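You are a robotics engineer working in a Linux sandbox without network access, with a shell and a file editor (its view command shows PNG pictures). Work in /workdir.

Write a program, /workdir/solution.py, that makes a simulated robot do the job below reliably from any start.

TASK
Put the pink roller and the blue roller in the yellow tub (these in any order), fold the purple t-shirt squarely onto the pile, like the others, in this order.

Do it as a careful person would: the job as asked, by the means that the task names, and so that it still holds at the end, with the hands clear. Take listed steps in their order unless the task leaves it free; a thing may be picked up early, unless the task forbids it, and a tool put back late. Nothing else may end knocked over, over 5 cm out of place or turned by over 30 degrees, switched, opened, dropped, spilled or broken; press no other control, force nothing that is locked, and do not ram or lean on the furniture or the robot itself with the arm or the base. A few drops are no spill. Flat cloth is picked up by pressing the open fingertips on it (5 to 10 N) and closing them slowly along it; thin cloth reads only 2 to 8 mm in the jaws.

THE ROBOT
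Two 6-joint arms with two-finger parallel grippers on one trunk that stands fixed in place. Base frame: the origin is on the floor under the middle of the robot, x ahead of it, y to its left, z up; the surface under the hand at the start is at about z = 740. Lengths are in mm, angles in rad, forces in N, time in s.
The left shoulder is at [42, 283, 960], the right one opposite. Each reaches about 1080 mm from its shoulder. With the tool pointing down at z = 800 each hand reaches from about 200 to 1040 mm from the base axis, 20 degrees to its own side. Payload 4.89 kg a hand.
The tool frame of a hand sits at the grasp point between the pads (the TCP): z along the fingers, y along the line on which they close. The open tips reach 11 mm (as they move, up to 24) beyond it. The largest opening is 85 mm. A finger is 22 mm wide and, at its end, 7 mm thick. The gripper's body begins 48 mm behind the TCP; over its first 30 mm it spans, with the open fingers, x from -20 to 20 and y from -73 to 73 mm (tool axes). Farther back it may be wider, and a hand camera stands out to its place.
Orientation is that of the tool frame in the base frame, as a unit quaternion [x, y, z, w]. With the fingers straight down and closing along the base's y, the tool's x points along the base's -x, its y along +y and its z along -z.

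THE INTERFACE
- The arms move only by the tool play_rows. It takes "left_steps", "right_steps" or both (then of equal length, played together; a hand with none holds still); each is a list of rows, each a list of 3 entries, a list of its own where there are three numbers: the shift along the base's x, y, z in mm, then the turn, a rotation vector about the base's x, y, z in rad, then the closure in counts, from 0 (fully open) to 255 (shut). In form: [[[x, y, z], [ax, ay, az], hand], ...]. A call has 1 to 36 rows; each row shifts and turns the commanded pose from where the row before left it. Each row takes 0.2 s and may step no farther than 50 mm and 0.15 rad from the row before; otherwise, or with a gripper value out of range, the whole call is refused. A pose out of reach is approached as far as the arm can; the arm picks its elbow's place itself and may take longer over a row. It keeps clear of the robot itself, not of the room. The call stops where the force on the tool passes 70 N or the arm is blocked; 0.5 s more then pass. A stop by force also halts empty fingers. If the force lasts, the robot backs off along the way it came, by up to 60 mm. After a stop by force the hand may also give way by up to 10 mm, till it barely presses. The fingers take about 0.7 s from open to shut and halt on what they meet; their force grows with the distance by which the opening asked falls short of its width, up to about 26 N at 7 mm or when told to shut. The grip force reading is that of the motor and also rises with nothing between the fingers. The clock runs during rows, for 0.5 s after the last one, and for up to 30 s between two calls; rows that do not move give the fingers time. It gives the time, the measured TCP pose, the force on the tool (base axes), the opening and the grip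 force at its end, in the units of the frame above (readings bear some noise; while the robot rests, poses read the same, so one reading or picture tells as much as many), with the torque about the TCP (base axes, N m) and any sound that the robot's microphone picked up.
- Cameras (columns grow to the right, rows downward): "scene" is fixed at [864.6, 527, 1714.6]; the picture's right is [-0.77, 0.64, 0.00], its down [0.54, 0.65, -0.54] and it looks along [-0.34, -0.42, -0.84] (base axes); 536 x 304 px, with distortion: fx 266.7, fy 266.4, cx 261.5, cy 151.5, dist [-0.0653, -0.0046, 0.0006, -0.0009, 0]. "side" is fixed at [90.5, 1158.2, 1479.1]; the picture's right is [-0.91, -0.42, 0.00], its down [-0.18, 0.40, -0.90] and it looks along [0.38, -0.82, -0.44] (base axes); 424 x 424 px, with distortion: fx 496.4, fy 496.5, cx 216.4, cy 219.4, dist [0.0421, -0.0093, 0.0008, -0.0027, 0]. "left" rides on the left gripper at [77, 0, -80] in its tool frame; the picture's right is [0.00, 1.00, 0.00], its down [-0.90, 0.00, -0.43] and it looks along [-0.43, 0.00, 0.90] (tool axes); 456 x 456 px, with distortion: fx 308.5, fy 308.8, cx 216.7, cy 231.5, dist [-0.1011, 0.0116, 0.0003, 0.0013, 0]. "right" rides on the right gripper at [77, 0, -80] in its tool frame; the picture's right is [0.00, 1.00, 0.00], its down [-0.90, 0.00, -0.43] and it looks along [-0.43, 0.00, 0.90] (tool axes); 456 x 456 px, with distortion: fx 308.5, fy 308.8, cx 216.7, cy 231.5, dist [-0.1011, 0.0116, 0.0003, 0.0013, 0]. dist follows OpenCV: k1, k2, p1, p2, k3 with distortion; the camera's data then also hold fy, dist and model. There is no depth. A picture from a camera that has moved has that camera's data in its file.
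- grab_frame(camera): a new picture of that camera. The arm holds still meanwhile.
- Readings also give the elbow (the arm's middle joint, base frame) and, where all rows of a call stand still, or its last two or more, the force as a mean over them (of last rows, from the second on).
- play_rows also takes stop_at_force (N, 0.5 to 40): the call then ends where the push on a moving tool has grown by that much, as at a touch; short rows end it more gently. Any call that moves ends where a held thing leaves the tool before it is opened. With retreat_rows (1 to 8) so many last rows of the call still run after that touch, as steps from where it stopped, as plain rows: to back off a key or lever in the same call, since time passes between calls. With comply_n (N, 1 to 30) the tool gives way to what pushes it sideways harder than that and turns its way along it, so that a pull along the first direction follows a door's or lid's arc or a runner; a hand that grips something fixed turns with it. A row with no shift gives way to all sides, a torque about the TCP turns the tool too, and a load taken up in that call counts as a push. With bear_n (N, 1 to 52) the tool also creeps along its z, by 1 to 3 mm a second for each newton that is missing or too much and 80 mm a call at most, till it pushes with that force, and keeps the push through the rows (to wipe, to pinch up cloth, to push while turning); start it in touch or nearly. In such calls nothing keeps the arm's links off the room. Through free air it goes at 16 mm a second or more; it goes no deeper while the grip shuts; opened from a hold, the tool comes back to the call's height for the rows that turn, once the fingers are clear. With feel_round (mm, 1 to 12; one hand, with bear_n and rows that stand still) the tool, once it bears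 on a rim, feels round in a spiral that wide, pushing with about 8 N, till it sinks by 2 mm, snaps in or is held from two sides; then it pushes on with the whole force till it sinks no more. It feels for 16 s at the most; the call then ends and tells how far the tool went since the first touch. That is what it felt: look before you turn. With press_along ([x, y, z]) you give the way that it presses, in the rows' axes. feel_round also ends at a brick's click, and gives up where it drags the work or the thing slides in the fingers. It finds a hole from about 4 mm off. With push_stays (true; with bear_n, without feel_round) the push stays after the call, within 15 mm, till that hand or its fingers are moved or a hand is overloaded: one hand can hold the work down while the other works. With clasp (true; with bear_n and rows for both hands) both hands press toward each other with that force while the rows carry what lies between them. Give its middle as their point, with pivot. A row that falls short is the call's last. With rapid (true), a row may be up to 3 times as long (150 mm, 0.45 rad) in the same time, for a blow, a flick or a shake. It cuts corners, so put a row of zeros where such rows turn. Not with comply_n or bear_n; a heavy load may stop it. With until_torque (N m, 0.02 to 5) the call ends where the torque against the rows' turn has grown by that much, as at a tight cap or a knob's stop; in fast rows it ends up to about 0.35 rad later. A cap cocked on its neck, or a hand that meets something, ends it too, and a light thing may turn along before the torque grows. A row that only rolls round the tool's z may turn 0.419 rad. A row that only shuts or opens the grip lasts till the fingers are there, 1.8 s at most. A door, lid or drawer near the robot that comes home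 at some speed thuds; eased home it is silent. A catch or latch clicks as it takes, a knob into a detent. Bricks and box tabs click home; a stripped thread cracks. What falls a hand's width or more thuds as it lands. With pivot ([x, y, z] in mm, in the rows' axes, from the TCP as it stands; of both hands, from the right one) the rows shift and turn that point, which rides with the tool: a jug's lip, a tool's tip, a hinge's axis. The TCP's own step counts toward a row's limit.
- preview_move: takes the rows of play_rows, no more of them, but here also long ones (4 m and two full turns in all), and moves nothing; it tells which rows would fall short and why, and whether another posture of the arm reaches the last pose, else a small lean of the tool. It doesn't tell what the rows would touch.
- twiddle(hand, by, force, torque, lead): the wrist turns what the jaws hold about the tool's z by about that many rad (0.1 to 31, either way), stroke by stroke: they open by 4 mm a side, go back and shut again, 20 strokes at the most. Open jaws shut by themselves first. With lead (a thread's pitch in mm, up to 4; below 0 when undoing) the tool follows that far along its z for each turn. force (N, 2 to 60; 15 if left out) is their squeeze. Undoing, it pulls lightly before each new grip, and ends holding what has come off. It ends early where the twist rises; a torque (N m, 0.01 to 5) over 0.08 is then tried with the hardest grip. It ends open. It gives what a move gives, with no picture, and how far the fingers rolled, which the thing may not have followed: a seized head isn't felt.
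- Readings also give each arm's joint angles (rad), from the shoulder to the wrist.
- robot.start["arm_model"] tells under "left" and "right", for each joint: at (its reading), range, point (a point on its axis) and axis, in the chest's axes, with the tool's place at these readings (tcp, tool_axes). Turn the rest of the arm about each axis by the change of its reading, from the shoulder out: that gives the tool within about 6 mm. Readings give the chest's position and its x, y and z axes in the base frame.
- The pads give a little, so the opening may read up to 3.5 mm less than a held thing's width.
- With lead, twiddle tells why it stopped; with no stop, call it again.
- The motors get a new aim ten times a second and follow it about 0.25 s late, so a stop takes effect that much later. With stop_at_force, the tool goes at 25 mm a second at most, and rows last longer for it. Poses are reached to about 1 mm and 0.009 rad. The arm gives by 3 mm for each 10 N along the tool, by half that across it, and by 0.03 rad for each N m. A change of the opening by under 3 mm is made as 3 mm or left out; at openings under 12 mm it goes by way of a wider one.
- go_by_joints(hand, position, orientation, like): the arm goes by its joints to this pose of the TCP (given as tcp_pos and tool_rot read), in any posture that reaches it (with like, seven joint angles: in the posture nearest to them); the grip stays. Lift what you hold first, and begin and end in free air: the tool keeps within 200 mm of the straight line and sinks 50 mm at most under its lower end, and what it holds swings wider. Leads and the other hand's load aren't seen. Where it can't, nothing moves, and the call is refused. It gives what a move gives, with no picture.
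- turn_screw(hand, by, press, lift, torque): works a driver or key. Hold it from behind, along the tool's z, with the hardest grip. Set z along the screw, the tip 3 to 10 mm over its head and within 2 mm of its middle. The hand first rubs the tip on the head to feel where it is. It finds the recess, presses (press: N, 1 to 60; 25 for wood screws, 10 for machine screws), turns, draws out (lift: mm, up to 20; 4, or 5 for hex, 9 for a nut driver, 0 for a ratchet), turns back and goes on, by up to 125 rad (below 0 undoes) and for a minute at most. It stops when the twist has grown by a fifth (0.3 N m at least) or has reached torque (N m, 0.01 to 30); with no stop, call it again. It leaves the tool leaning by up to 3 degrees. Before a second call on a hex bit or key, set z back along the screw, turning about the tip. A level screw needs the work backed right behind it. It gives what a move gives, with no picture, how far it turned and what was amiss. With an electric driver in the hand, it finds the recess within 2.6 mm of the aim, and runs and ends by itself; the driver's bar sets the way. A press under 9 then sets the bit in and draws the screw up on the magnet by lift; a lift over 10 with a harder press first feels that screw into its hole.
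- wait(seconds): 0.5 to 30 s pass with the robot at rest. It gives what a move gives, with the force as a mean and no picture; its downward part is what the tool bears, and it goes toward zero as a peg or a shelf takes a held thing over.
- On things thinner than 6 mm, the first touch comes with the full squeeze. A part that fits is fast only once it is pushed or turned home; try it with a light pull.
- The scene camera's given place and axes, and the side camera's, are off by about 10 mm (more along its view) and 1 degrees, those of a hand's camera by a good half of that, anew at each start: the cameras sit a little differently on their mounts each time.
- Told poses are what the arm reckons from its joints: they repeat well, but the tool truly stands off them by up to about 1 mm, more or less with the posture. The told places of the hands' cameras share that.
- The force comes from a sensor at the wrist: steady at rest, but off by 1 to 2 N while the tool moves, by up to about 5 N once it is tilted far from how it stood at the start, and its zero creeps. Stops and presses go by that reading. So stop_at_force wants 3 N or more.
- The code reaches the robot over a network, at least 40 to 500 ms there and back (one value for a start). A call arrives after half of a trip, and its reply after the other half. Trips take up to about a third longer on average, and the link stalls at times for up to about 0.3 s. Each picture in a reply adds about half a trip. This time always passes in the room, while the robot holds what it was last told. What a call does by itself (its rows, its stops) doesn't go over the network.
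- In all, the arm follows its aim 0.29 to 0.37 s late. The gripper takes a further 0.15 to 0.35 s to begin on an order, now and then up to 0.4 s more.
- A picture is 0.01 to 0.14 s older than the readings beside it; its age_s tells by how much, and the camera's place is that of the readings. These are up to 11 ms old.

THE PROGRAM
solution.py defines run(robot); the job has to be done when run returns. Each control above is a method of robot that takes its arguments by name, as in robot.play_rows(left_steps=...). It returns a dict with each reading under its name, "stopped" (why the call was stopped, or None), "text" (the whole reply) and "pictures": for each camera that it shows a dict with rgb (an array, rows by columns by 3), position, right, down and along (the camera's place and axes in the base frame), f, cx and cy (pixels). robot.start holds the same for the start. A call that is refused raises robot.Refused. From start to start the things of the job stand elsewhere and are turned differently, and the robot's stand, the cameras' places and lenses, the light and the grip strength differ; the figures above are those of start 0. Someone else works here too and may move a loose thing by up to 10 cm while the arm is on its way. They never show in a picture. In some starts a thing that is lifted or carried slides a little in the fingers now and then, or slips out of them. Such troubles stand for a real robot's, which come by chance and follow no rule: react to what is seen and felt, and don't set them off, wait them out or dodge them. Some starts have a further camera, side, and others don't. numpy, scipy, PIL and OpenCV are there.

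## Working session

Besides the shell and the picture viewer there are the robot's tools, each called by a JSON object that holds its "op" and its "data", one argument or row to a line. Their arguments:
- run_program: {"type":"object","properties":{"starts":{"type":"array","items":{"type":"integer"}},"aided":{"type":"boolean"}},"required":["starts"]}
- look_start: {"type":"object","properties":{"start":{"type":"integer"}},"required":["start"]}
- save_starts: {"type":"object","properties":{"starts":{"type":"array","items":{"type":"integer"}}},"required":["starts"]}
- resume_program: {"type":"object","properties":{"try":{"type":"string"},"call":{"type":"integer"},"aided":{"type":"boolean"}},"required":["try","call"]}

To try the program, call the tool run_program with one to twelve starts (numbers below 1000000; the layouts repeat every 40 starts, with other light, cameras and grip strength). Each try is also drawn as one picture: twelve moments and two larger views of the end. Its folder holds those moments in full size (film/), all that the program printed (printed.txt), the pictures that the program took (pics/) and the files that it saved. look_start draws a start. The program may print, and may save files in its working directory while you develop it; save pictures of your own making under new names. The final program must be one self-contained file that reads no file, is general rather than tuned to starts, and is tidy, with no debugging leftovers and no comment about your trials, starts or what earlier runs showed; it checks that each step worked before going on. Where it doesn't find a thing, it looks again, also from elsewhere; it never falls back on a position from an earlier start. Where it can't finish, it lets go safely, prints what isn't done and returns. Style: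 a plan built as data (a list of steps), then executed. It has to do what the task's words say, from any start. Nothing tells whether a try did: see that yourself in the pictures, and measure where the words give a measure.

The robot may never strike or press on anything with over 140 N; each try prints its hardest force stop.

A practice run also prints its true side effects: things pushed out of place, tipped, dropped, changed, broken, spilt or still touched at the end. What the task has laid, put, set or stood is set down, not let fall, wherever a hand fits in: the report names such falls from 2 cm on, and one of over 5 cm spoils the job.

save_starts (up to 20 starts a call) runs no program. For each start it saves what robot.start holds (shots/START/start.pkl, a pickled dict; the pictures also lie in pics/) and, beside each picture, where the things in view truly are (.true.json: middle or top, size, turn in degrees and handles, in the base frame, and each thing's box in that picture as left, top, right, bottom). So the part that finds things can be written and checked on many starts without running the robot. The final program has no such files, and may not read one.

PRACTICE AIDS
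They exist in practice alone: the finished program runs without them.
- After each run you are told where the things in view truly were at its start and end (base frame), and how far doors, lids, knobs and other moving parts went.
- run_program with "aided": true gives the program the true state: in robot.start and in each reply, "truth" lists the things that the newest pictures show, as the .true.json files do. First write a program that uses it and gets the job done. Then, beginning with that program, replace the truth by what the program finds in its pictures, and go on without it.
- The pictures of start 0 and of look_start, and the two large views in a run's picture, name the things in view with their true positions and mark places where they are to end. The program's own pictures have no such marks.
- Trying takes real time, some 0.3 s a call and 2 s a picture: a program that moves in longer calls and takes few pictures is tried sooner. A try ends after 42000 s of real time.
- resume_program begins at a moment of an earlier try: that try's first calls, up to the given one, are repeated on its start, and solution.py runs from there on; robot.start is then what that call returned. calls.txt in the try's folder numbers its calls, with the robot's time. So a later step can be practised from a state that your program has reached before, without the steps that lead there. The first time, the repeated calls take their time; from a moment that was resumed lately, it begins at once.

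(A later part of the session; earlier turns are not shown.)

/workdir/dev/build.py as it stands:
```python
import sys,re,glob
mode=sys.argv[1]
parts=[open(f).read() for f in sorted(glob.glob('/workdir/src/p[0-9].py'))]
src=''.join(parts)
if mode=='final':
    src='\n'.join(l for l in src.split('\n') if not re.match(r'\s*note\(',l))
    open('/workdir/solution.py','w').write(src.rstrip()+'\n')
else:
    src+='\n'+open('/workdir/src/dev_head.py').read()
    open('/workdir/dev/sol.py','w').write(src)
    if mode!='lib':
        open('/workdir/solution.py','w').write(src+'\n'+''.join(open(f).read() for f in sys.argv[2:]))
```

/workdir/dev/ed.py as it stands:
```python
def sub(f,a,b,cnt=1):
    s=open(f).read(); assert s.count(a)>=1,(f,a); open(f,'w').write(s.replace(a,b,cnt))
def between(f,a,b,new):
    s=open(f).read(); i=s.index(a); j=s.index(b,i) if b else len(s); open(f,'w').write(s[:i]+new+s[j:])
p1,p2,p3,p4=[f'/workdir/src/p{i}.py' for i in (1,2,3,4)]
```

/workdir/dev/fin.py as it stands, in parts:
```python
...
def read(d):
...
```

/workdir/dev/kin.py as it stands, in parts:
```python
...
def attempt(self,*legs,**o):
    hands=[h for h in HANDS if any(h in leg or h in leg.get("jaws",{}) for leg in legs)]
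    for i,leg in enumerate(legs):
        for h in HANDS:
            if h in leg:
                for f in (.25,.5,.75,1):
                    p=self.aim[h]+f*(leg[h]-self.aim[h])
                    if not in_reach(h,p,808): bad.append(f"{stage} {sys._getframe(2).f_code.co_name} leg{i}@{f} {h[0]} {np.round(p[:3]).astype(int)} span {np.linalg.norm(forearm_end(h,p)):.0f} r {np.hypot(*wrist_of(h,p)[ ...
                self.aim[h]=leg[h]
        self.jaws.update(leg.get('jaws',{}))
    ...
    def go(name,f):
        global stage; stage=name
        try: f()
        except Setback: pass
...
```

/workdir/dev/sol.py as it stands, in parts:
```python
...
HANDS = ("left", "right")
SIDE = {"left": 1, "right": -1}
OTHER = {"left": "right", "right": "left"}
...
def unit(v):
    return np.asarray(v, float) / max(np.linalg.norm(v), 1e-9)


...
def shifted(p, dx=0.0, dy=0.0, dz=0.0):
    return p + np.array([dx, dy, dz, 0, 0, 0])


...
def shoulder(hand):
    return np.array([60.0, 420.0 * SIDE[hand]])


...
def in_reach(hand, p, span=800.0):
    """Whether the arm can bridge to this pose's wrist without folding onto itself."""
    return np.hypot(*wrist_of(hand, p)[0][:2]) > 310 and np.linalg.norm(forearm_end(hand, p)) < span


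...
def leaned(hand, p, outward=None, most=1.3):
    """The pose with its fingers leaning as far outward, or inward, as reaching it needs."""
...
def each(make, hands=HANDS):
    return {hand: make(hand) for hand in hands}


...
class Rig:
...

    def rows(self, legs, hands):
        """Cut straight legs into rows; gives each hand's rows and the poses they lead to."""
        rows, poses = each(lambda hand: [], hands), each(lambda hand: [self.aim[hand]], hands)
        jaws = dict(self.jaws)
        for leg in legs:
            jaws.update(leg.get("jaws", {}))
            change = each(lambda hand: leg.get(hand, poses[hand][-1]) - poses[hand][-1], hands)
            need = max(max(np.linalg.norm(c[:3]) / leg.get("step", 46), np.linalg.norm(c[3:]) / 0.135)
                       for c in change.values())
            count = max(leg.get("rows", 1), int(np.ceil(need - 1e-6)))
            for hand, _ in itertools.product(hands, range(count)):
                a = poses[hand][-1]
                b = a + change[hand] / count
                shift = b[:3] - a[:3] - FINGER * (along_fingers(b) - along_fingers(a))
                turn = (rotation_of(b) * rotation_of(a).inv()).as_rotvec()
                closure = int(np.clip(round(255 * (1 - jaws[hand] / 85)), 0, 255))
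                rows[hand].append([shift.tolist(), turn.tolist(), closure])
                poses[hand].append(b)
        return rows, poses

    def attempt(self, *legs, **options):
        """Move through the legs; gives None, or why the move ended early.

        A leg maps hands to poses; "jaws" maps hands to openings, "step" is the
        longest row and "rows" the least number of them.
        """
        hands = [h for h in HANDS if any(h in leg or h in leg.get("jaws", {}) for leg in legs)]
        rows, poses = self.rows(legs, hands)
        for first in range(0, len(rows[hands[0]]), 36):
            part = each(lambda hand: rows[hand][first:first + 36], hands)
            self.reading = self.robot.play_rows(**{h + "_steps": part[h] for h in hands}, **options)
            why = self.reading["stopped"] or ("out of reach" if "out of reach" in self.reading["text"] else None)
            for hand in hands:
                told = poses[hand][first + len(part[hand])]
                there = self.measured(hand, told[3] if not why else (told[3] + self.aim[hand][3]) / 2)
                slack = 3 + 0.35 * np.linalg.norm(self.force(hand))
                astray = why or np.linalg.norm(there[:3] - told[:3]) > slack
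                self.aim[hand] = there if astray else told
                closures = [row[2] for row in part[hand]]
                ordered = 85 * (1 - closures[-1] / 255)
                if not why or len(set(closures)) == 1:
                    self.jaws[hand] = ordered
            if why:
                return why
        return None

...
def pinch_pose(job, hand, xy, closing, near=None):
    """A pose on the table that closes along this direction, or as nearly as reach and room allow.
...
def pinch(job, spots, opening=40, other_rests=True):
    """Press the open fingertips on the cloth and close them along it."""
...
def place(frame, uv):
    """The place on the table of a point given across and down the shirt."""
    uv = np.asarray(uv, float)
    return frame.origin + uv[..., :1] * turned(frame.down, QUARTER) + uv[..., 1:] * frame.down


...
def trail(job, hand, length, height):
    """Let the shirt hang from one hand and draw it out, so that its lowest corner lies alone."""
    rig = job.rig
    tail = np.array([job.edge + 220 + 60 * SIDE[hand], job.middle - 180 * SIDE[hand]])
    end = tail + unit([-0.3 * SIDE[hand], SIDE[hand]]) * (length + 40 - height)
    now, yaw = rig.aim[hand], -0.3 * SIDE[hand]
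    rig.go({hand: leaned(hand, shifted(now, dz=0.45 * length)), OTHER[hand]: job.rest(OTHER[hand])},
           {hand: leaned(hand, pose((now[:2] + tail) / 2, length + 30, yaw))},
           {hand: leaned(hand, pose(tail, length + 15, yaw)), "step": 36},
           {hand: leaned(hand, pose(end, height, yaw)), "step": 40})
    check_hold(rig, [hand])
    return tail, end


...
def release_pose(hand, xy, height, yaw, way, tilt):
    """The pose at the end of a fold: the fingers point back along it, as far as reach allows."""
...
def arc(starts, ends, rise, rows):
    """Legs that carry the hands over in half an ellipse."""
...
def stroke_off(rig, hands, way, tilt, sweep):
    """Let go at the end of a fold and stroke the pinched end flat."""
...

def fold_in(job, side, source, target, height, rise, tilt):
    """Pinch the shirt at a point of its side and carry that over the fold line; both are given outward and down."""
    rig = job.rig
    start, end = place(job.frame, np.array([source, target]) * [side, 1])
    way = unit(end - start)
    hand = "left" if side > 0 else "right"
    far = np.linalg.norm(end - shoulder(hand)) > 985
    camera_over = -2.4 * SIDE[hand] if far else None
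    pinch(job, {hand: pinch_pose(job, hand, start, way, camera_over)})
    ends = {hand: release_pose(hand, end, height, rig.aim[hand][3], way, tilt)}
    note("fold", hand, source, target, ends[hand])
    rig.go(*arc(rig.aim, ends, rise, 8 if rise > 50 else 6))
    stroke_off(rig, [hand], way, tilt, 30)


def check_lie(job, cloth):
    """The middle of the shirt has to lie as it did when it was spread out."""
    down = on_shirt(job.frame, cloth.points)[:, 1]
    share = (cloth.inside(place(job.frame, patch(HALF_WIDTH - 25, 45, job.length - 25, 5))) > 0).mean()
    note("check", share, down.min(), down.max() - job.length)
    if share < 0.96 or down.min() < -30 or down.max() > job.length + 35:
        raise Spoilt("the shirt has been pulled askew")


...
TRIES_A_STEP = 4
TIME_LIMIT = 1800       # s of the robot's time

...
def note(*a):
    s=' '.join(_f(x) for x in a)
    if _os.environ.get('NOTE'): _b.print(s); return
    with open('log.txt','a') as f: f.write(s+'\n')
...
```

View /workdir/v/a.png

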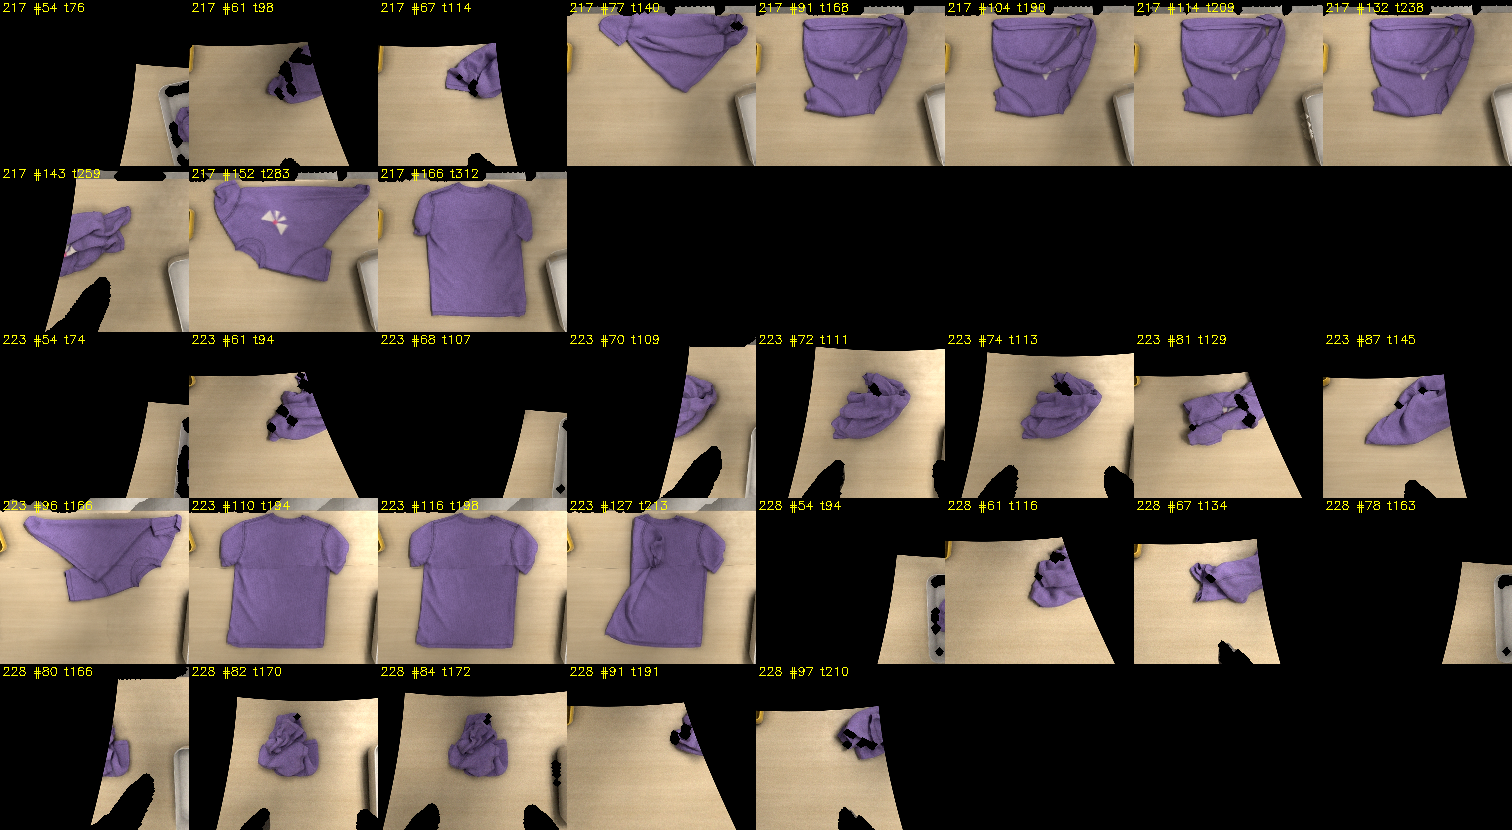

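```bash
cd /workdir && cat > /tmp/e5.py <<'EOF'
exec(open('/workdir/dev/ed.py').read())
sub(p1,'''    def rows(self, legs, hands):
''','''    def with_detours(self, legs):
        """The legs, with leaning stops put in where the straight way would leave an arm's reach."""
        at = dict(self.aim)
        for leg in legs:
            moved = [hand for hand in HANDS if hand in leg]
            for share in (0.25, 0.5, 0.75):
                midway = each(lambda h: at[h] + share * (leg[h] - at[h]), moved)
                if not all(in_reach(h, midway[h], 810) for h in moved):
                    yield {**leg, **each(lambda h: leaned(h, midway[h]), moved)}
            yield leg
            at.update(each(leg.get, moved))

    def rows(self, legs, hands):
''')
sub(p1,'rows, poses = self.rows(legs, hands)','rows, poses = self.rows(self.with_detours(legs), hands)')
sub(p3,'''    tail = np.array([job.edge + 220 + 60 * SIDE[hand], job.middle - 180 * SIDE[hand]])
''','''    tail = np.array([job.edge + 220 + 60 * SIDE[hand], job.middle - 180 * SIDE[hand]])
    tail += max(0.0, np.linalg.norm(tail - shoulder(hand)) - 965) * unit(shoulder(hand) - tail)
''')
between(p4,'def fold_in(','def check_lie','''def fold_in(job, side, source, target, height, rise, tilt):
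    """Pinch the shirt at a point of its side and carry that over the fold line; both are given outward and down.

    The hand on that side does it, unless only the other one reaches far enough.
    """
    rig = job.rig
    start, end = place(job.frame, np.array([source, target]) * [side, 1])
    way = unit(end - start)
    own = "left" if side > 0 else "right"
    for hand in (own, OTHER[own], own):
        camera_over = -2.4 * SIDE[hand] if np.linalg.norm(end - shoulder(hand)) > 985 else None
        spot = pinch_pose(job, hand, start, way, camera_over)
        last = None if spot is None else release_pose(hand, end, height, spot[3], way, tilt)
        if last is not None and in_reach(hand, leaned(hand, shifted(last, *(30 * way), 10)), 810):
            break
    pinch(job, {hand: spot})
    note("fold", hand, source, target, last)
    rig.go(*arc(rig.aim, {hand: last}, rise, 8 if rise > 50 else 6))
    stroke_off(rig, [hand], way, tilt, 30)


''')
sub(p4,'TIME_LIMIT = 1800','TIME_LIMIT = 1500')
EOF
python3 /tmp/e5.py; sed -i 's/    for i,leg in enumerate(legs):/    for i,leg in enumerate(list(self.with_detours(legs))):/; s/in_reach(h,p,808)/in_reach(h,p,814)/; s/tail_pinch(job,.left.,t,h,True,0)/tail_pinch(job,"left",t,h,True,float(os.environ.get("B",0)))/' dev/kin.py; python3 dev/kin.py; B=70 python3 dev/kin.py | grep -E "==|take"; for d in runs/02[57]_*; do grep -h "^corner left" $d/log.txt | head -1 | tr '\n' ' '; grep -h "^middle\|^edge [0-9]" $d/log.txt | head -2| cut -c1-11 | tr '\n' ' '; echo; done | awk '{gsub(/[][]/,""); print $3-$6-280, $4-$9+180}' | tr '\n' ';'
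```

```text
== 27 546 -121
sh near up change_hands leg1@1 l [ 894 -231 1220] span 818 r 821
fold 1 25 stroke_off leg1@1 l [1024  -76  760] span 829 r 824
fold 1 25 stroke_off leg2@0.25 l [1025  -78  760] span 831 r 825
fold 1 25 stroke_off leg3@0.25 l [1026  -84  765] span 834 r 829
fold 1 25 stroke_off leg4@0.25 l [1027  -86  780] span 832 r 831
fold 1 25 stroke_off leg5@0.25 l [1028  -88  795] span 829 r 832
fold 1 25 stroke_off leg6@0.25 l [1028  -91  810] span 827 r 834
fold -1 -25 views leg0@0.25 l [1029  -93  823] span 826 r 835
fold -1 -25 views leg1@0.25 l [1029  -93  830] span 824 r 835
fold -1 -25 views leg2@0.25 l [1029  -93  837] span 823 r 835
fold -1 -25 views leg3@0.25 l [1029  -93  845] span 821 r 835
== 31 497 -68
sh near up change_hands leg1@1 l [ 844 -178 1220] span 818 r 805
== 39 546 -35
sh near up change_hands leg1@0.75 l [ 892 -145 1220] span 814 r 807
fold 1 -25 stroke_off leg1@1 l [1026  -47  761] span 821 r 816
fold 1 -25 stroke_off leg2@0.25 l [1026  -48  765] span 820 r 817
== 19 546 0
sh near up change_hands leg1@1 l [ 894 -120 1220] span 818 r 807
== 34 297 -128

== 17 197 -96
sh near up change_hands leg1@1 l [ 660 -206 1220] span 815 r 770
== 36 197 17

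== 37 447 27
sh near up change_hands leg1@1 l [ 794 -120 1220] span 817 r 784
== 21 247 35

== 27 546 -121
== 31 497 -68
== 39 546 -35
== 19 546 0
== 34 297 -128
== 17 197 -96
== 36 197 17
== 37 447 27
== 21 247 35
-22 128;34 128;52 158;36 138;6 144;4 134;2 124;24 132;38 134;24 128;48 138;-16 124;12 145.9;24 122;30 136;12 114;26 138;34 150;80 156;4 116;50 156;32 144;8 140;32 140;
```

```bash
cd /workdir && ls && python3 dev/build.py final && python3 dev/lint.py && wc -l solution.py && diff final_028.py solution.py
```

```text
cache
dev
final_028.py
job.pkl
ov.py
pics
runs
shots
solution.py
src
src_021
src_025
src_027
start0
v
undefined []
unused ['__init__', 'run', '_']
attrs unused set()
1483 solution.py
319a320,331
>     def with_detours(self, legs):
>         """The legs, with leaning stops put in where the straight way would leave an arm's reach."""
>         at = dict(self.aim)
>         for leg in legs:
>             moved = [hand for hand in HANDS if hand in leg]
>             for share in (0.25, 0.5, 0.75):
>                 midway = each(lambda h: at[h] + share * (leg[h] - at[h]), moved)
>                 if not all(in_reach(h, midway[h], 810) for h in moved):
>                     yield {**leg, **each(lambda h: leaned(h, midway[h]), moved)}
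>             yield leg
>             at.update(each(leg.get, moved))
> 
347c359
<         rows, poses = self.rows(legs, hands)
---
>         rows, poses = self.rows(self.with_detours(legs), hands)
939a952
>     tail += max(0.0, np.linalg.norm(tail - shoulder(hand)) - 965) * unit(shoulder(hand) - tail)
1175c1188,1191
<     """Pinch the shirt at a point of its side and carry that over the fold line; both are given outward and down."""
---
>     """Pinch the shirt at a point of its side and carry that over the fold line; both are given outward and down.
> 
>     The hand on that side does it, unless only the other one reaches far enough.
>     """
1179,1184c1195,1203
<     hand = "left" if side > 0 else "right"
<     far = np.linalg.norm(end - shoulder(hand)) > 985
<     camera_over = -2.4 * SIDE[hand] if far else None
<     pinch(job, {hand: pinch_pose(job, hand, start, way, camera_over)})
<     ends = {hand: release_pose(hand, end, height, rig.aim[hand][3], way, tilt)}
<     rig.go(*arc(rig.aim, ends, rise, 8 if rise > 50 else 6))
---
>     own = "left" if side > 0 else "right"
>     for hand in (own, OTHER[own], own):
>         camera_over = -2.4 * SIDE[hand] if np.linalg.norm(end - shoulder(hand)) > 985 else None
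>         spot = pinch_pose(job, hand, start, way, camera_over)
>         last = None if spot is None else release_pose(hand, end, height, spot[3], way, tilt)
>         if last is not None and in_reach(hand, leaned(hand, shifted(last, *(30 * way), 10)), 810):
>             break
>     pinch(job, {hand: spot})
>     rig.go(*arc(rig.aim, {hand: last}, rise, 8 if rise > 50 else 6))
1437c1456
< TIME_LIMIT = 1800       # s of the robot's time
---
> TIME_LIMIT = 1500       # s of the robot's time
```

```bash
cd /workdir && sed -n 1,420p solution.py
```

```text
"""Put two rollers in a tub, then fold a t-shirt onto a pile of folded ones.

Lengths are in mm, angles in rad, all in the base frame. A pose is
[x, y, z, yaw, lean_x, lean_y]: where the shut fingertips are, the turn about
the vertical (0 closes along y), and how far the fingers point away from
straight down toward x and y.
"""
import itertools
from collections import namedtuple

import cv2
import numpy as np
from scipy import ndimage, optimize, spatial
from scipy.spatial.transform import Rotation

HANDS = ("left", "right")
SIDE = {"left": 1, "right": -1}
OTHER = {"left": "right", "right": "left"}
QUARTER = np.pi / 2
TABLE_Z = 740.0
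FINGER = 23.8                       # shut fingertips beyond the TCP
CAMERA = np.array([77.0, 0.0, -80.0 - FINGER])
POINTING_DOWN = Rotation.from_quat([0, 1, 0, 0])


class Setback(Exception):
    """A step did not work out and is to be tried again."""


class Spoilt(Setback):
    """What earlier steps achieved is lost; the plan says where to take it up again."""


# ---------------------------------------------------------------- geometry

def unit(v):
    return np.asarray(v, float) / max(np.linalg.norm(v), 1e-9)


def heading(angle):
    return np.array([np.cos(angle), np.sin(angle)])


def angle_of(v):
    return float(np.arctan2(v[1], v[0]))


def turned(points, angle):
    c, s = np.cos(angle), np.sin(angle)
    return np.asarray(points, float) @ np.array([[c, s], [-s, c]])


def nearest_turn(angle, near=0.0, period=np.pi):
    return near + (angle - near + period / 2) % period - period / 2


def pose(xy, height, yaw=0.0, lean=(0.0, 0.0)):
    """A pose with the shut fingertips this high over the table."""
    return np.array([xy[0], xy[1], TABLE_Z + height, yaw, lean[0], lean[1]], float)


def shifted(p, dx=0.0, dy=0.0, dz=0.0):
    return p + np.array([dx, dy, dz, 0, 0, 0])


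def rotation_of(p):
    return Rotation.from_rotvec([p[5], -p[4], 0]) * Rotation.from_euler("z", p[3]) * POINTING_DOWN


def along_fingers(p):
    return rotation_of(p).apply([0, 0, 1])


def camera_pose(xy, height, pitch=-0.3, yaw=0.0):
    """The pose that puts the hand's camera there; at pitch -0.44 it looks straight down."""
    p = pose(xy, height, yaw, pitch * heading(yaw))
    p[:3] -= rotation_of(p).apply(CAMERA)
    return p


def tip_shortfall(opening):
    """How much shorter the fingers are at this opening than when shut."""
    return float(np.interp(opening, [20, 40, 60, 85], [0, 1.7, 5.3, 13.1]))


def shoulder(hand):
    return np.array([60.0, 420.0 * SIDE[hand]])


def wrist_of(hand, p):
    """The wrist as seen from the shoulder, and the direction in which the arm is swung."""
    wrist = p[:3] - (242 + FINGER) * along_fingers(p) - [*shoulder(hand), 960]
    return wrist, angle_of(wrist) + SIDE[hand] * np.arcsin(min(1, 133.3 / np.hypot(*wrist[:2])))


def wrist_axes(hand, p):
    """The direction of the elbow's axis, and that of the short link before the hand."""
    swing = wrist_of(hand, p)[1]
    normal = np.array([-np.sin(swing), np.cos(swing), 0])
    return normal, unit(np.cross(along_fingers(p), normal))


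def forearm_end(hand, p):
    """Where the forearm ends, as seen from the shoulder."""
    normal, link = wrist_axes(hand, p)
    joint = wrist_of(hand, p)[0] - 100 * link
    return joint - normal * (joint @ normal)


def roll_of(hand, p):
    """How far the last joint is turned from the middle of its range."""
    x, y, _ = rotation_of(p).inv().apply(wrist_axes(hand, p)[1])
    return abs(nearest_turn(np.arctan2(y, -x), wrist_of(hand, p)[1] - p[3], 2 * np.pi))


def in_reach(hand, p, span=800.0):
    """Whether the arm can bridge to this pose's wrist without folding onto itself."""
    return np.hypot(*wrist_of(hand, p)[0][:2]) > 310 and np.linalg.norm(forearm_end(hand, p)) < span


def off_wall(p, wall):
    """Whether the right forearm and camera keep clear of a wall at this y."""
    return (shoulder("right")[1] + forearm_end("right", p)[1] > wall + 85
            and p[1] + rotation_of(p).apply(CAMERA)[1] > wall + 30)


def leaned(hand, p, outward=None, most=1.3):
    """The pose with its fingers leaning as far outward, or inward, as reaching it needs."""
    outward = unit(p[:2] - shoulder(hand)) if outward is None else outward
    if np.linalg.norm(p[:2] - shoulder(hand)) < 480:
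        outward = -outward
    for amount in np.arange(0, most + 0.01, 0.025):
        q = np.r_[p[:4], p[4:] + amount * outward]
        if in_reach(hand, q) or np.hypot(*q[4:]) > 1.35:
            break
    return q


def with_tips(p, opening):
    """The pose that has the lowest edge of the open fingertips where p has the shut ones."""
    rise = np.abs(rotation_of(p).as_matrix()[2, :2]) @ [11, opening / 2]
    return shifted(p, *(tip_shortfall(opening) * along_fingers(p) + [0, 0, rise]))


def view_of(hand, xy, height):
    """A pose, as nearly overhead as reach allows, whose picture has xy in its clear middle."""
    for pitch in np.arange(-0.17, 0.8, 0.04):
        p = camera_pose((xy[0] - height * np.tan(pitch + 0.17), xy[1]), height, pitch)
        if in_reach(hand, p):
            break
    return p


def raised(hand, p, height):
    """The pose, taken up to this height if it is lower."""
    return leaned(hand, shifted(p, dz=max(0.0, TABLE_Z + height - p[2])))


def each(make, hands=HANDS):
    return {hand: make(hand) for hand in hands}


# ---------------------------------------------------------------- pictures

UNKNOWN, WOOD, PURPLE, PINK, BLUE, YELLOW, GREEN, PALE = range(8)


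class Eye:
    """What has been learnt about one hand camera: its colour cast and its seat on the mount."""

    def __init__(self):
        self.wood = []
        self.offset = np.zeros(6)

    def colours(self, rgb):
        """A colour name for each pixel, from its tint relative to the table's wood."""
        light = np.log(cv2.GaussianBlur(rgb.astype(np.float32), (0, 0), 1.0) + 2)
        red, blue = light[..., 0] - light[..., 1], light[..., 2] - light[..., 1]
        bright = light.max(2)
        if len(self.wood) < 6:      # the table is the yellowest of the large pale surfaces
            pale = (bright > np.percentile(bright, 90) - 0.7) & (blue > -0.6)
            woody = pale & (abs(blue - np.percentile(blue[pale], 15)) < 0.06)
            self.wood.append([np.median(a[woody]) for a in (red, blue, bright)])
        red0, blue0, bright0 = np.median(self.wood, axis=0)
        red, blue = red - red0, blue - blue0
        rules = [(bright < bright0 - 1.35, UNKNOWN),
                 (blue < -0.35, YELLOW),
                 ((blue > 0.33) & (red > -0.08) & (red < 0.6 * blue - 0.1), PURPLE),
                 ((blue > 0.3) & (red < -0.13), BLUE),
                 ((blue > 0.15) & (red > 0.11), PINK),
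                 ((blue < 0.17) & (red < -0.16), GREEN),
                 ((blue < 0.085) & (abs(red) < 0.09), WOOD),
                 (bright > bright0 - 0.6, PALE)]
        return np.select(*zip(*rules), UNKNOWN)

    def calibrate(self, pictures):
        """Find the offset with which the rays to the same spots in several pictures meet."""
        features = [p.features() for p in pictures]
        pairs = [(i, j, features[i][0][best.queryIdx], features[j][0][best.trainIdx])
                 for i, j in itertools.combinations(range(len(pictures)), 2)
                 if min(len(features[i][0]), len(features[j][0])) > 1
                 for best, second in cv2.BFMatcher().knnMatch(features[i][1], features[j][1], k=2)
                 if best.distance < 0.8 * second.distance]
        if len(pairs) < 12:
            return
        first, second, ray1, ray2 = map(np.array, zip(*pairs))
        scale = np.repeat([5.0, 0.009], 3)

        def misses(x):
            origins, axes = map(np.array, zip(*[p.mounted(x * scale) for p in pictures]))
            a = np.einsum("nij,nj->ni", axes[first], ray1)
            b = np.einsum("nij,nj->ni", axes[second], ray2)
            base, normal = origins[second] - origins[first], np.cross(a, b)
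            spread = np.linalg.norm(normal, axis=1) + 1e-9
            along = [(np.cross(base, r) * normal).sum(1) / spread ** 2 for r in (b, a)]
            gap = (base * normal).sum(1) / spread / np.hypot(*along) * pictures[0].focal[0]
            return gap, origins[first, 2] + along[0] * a[:, 2] - TABLE_Z, spread

        x = np.zeros(6)
        gap, height, spread = misses(x)
        usable = (abs(gap) < 10) & (height > -40) & (height < 110) & (spread > 0.1)
        for noise in (3.0, 1.0, 0.5):
            x = optimize.least_squares(lambda x: np.r_[misses(x)[0][usable] / noise, 0.6 * x],
                                       x, loss="cauchy").x
        self.offset = x * scale


class Picture:
    """A hand camera's picture with its colours and its geometry."""

    def __init__(self, shot, eye):
        self.eye, self.rgb = eye, np.asarray(shot["rgb"])
        self.told_origin = np.asarray(shot["position"], float)
        self.told_axes = np.stack([shot["right"], shot["down"], shot["along"]], 1)
        self.focal = np.array([shot["f"], shot.get("fy", shot["f"])])
        self.middle = np.array([shot["cx"], shot["cy"]])
        self.distortion = np.asarray(shot.get("dist", np.zeros(5)), float)
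        self.colour = eye.colours(self.rgb)

    def mounted(self, offset=None):
        offset = self.eye.offset if offset is None else offset
        return (self.told_origin + self.told_axes @ offset[:3],
                self.told_axes @ Rotation.from_rotvec(offset[3:]).as_matrix())

    def own_rays(self, pixels):
        plain = (np.asarray(pixels, float).reshape(-1, 1, 2) - self.middle) / self.focal
        plain = cv2.undistortPoints(plain, np.eye(3), self.distortion).reshape(-1, 2)
        rays = np.c_[plain, np.ones(len(plain))]
        return rays / np.linalg.norm(rays, axis=1, keepdims=True)

    def places(self, mask, height):
        """Where the masked pixels lie if they are this high over the table."""
        if not mask.any():
            return np.zeros((0, 2))
        origin, axes = self.mounted()
        rays = self.own_rays(np.argwhere(mask)[:, ::-1]) @ axes.T
        return origin[:2] + rays[:, :2] * (TABLE_Z + height - origin[2]) / np.minimum(rays[:, 2:], -0.05)

    def pixels(self, xy, height):
        origin, axes = self.mounted()
        seen = (np.concatenate([xy, np.full_like(xy[..., :1], TABLE_Z + height)], -1) - origin) @ axes
        plain = np.clip(seen[..., :2] / np.maximum(seen[..., 2:], 1.0), -1.2, 1.2)
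        r2 = (plain ** 2).sum(-1, keepdims=True)
        return plain * (1 + self.distortion[0] * r2 + self.distortion[1] * r2 ** 2) * self.focal + self.middle

    def mask(self, *colours):
        return np.isin(self.colour, colours)

    def blobs(self, *colours, least=60):
        """The connected patches of these colours, the largest first."""
        mask = ndimage.binary_closing(np.pad(self.mask(*colours), 3, mode="edge"), iterations=2)
        labels, _ = ndimage.label(ndimage.binary_opening(mask, iterations=1)[3:-3, 3:-3])
        sizes = np.bincount(labels.ravel())[1:]
        return [ndimage.binary_fill_holes(labels == i + 1) for i in np.argsort(-sizes)[:6] if sizes[i] >= least]

    def outline(self, blob):
        """The blob's edge pixels, as far as it stands against the table."""
        table = ndimage.binary_opening(self.mask(WOOD), iterations=3)
        edge = blob & ~ndimage.binary_erosion(blob, border_value=1)
        return edge & ndimage.binary_dilation(table, iterations=7)

    def features(self):
        grey = cv2.cvtColor(self.rgb, cv2.COLOR_RGB2GRAY)
        grey = np.clip(grey * (190 / np.percentile(grey, 90)), 0, 255).astype(np.uint8)
        clear = np.ones(grey.shape, np.uint8)
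        clear[265:, :175] = clear[265:, 285:] = clear[425:] = 0      # the fingers
        sift = cv2.SIFT_create(600, contrastThreshold=0.012, enable_precise_upscale=True)
        points, descriptors = sift.detectAndCompute(grey, clear)
        return (self.own_rays([p.pt for p in points]) if points else []), descriptors


# ---------------------------------------------------------------- the arms

class Rig:
    """Moves the hands through poses and keeps track of what they were last told."""

    def __init__(self, robot):
        self.robot, self.reading = robot, robot.start
        self.eyes = each(lambda hand: Eye())
        self.aim = each(self.measured)
        self.jaws = each(self.opening)

    def measured(self, hand, near=0.0):
        turn = Rotation.from_quat(self.reading[hand + "_tool_rot"])
        axis = turn.apply([0, 0, 1])
        lean = unit(axis[:2]) * np.arctan2(np.hypot(*axis[:2]), -axis[2])
        upright = Rotation.from_rotvec([lean[1], -lean[0], 0]).inv() * turn * POINTING_DOWN.inv()
        yaw = nearest_turn(upright.as_rotvec()[2], near, 2 * np.pi)
        return np.r_[self.reading[hand + "_tcp_pos"] + FINGER * axis, yaw, lean]

    def opening(self, hand):
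        return self.reading[hand + "_opening"]

    def force(self, hand):
        return np.array(self.reading[hand + "_ft_force"], float)

    def look(self, hand):
        return Picture(self.robot.grab_frame(camera=hand)["pictures"][hand], self.eyes[hand])

    def with_detours(self, legs):
        """The legs, with leaning stops put in where the straight way would leave an arm's reach."""
        at = dict(self.aim)
        for leg in legs:
            moved = [hand for hand in HANDS if hand in leg]
            for share in (0.25, 0.5, 0.75):
                midway = each(lambda h: at[h] + share * (leg[h] - at[h]), moved)
                if not all(in_reach(h, midway[h], 810) for h in moved):
                    yield {**leg, **each(lambda h: leaned(h, midway[h]), moved)}
            yield leg
            at.update(each(leg.get, moved))

    def rows(self, legs, hands):
        """Cut straight legs into rows; gives each hand's rows and the poses they lead to."""
        rows, poses = each(lambda hand: [], hands), each(lambda hand: [self.aim[hand]], hands)
        jaws = dict(self.jaws)
        for leg in legs:
            jaws.update(leg.get("jaws", {}))
            change = each(lambda hand: leg.get(hand, poses[hand][-1]) - poses[hand][-1], hands)
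            need = max(max(np.linalg.norm(c[:3]) / leg.get("step", 46), np.linalg.norm(c[3:]) / 0.135)
                       for c in change.values())
            count = max(leg.get("rows", 1), int(np.ceil(need - 1e-6)))
            for hand, _ in itertools.product(hands, range(count)):
                a = poses[hand][-1]
                b = a + change[hand] / count
                shift = b[:3] - a[:3] - FINGER * (along_fingers(b) - along_fingers(a))
                turn = (rotation_of(b) * rotation_of(a).inv()).as_rotvec()
                closure = int(np.clip(round(255 * (1 - jaws[hand] / 85)), 0, 255))
                rows[hand].append([shift.tolist(), turn.tolist(), closure])
                poses[hand].append(b)
        return rows, poses

    def attempt(self, *legs, **options):
        """Move through the legs; gives None, or why the move ended early.

        A leg maps hands to poses; "jaws" maps hands to openings, "step" is the
        longest row and "rows" the least number of them.
        """
        hands = [h for h in HANDS if any(h in leg or h in leg.get("jaws", {}) for leg in legs)]
        rows, poses = self.rows(self.with_detours(legs), hands)
        for first in range(0, len(rows[hands[0]]), 36):
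            part = each(lambda hand: rows[hand][first:first + 36], hands)
            self.reading = self.robot.play_rows(**{h + "_steps": part[h] for h in hands}, **options)
            why = self.reading["stopped"] or ("out of reach" if "out of reach" in self.reading["text"] else None)
            for hand in hands:
                told = poses[hand][first + len(part[hand])]
                there = self.measured(hand, told[3] if not why else (told[3] + self.aim[hand][3]) / 2)
                slack = 3 + 0.35 * np.linalg.norm(self.force(hand))
                astray = why or np.linalg.norm(there[:3] - told[:3]) > slack
                self.aim[hand] = there if astray else told
                closures = [row[2] for row in part[hand]]
                ordered = 85 * (1 - closures[-1] / 255)
                if not why or len(set(closures)) == 1:
                    self.jaws[hand] = ordered
            if why:
                return why
        return None

    def go(self, *legs, **options):
        why = self.attempt(*legs, **options)
        if why:
            raise Setback("the move ended early: " + why)

    def holds(self, hand):
        return self.jaws[hand] < 1 and self.opening(hand) > 0.8


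# ---------------------------------------------------------------- the room

Box = namedtuple("Box", "centre yaw half")      # half[0] lies along heading(yaw)
TUB_LEVELS = ((50, 0), (25, 2), (2, 5))         # (height, inset) of a thing's outline
PILE_LEVELS = ((34, 3), (22, 0), (8, 0))
LOADED_LEVELS = ((55, 3), (45, 0), (8, 0))
PILE_HEIGHT = 41
ROLLER_RADIUS = 16.5
BASKET_RIM = 60


def outside(box, points, rounding=12):
    """How far points lie outside a box; below 0 inside."""
    over = abs(turned(points - box.centre, -box.yaw)) - box.half + rounding
    return np.linalg.norm(np.maximum(over, 0), axis=-1) + np.minimum(over.max(-1), 0) - rounding


def bounding_box(points):
    """The smallest box round the points, with its long side first."""
    centre, size, degrees = cv2.minAreaRect(points.astype(np.float32))
    yaw = np.radians(degrees) + (QUARTER if size[0] < size[1] else 0)
    return Box(np.array(centre), nearest_turn(yaw), np.array([max(size), min(size)]) / 2)


def squared(box):
    """The same box, told by the side that is nearest to the x axis."""
    yaw = nearest_turn(box.yaw, 0, QUARTER)
    return Box(box.centre, yaw, box.half[::-1] if abs(np.sin(yaw - box.yaw)) > 0.5 else box.half)


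def corners(box):
    return box.centre + turned(box.half * [[1, 1], [1, -1], [-1, -1], [-1, 1]], box.yaw)
```

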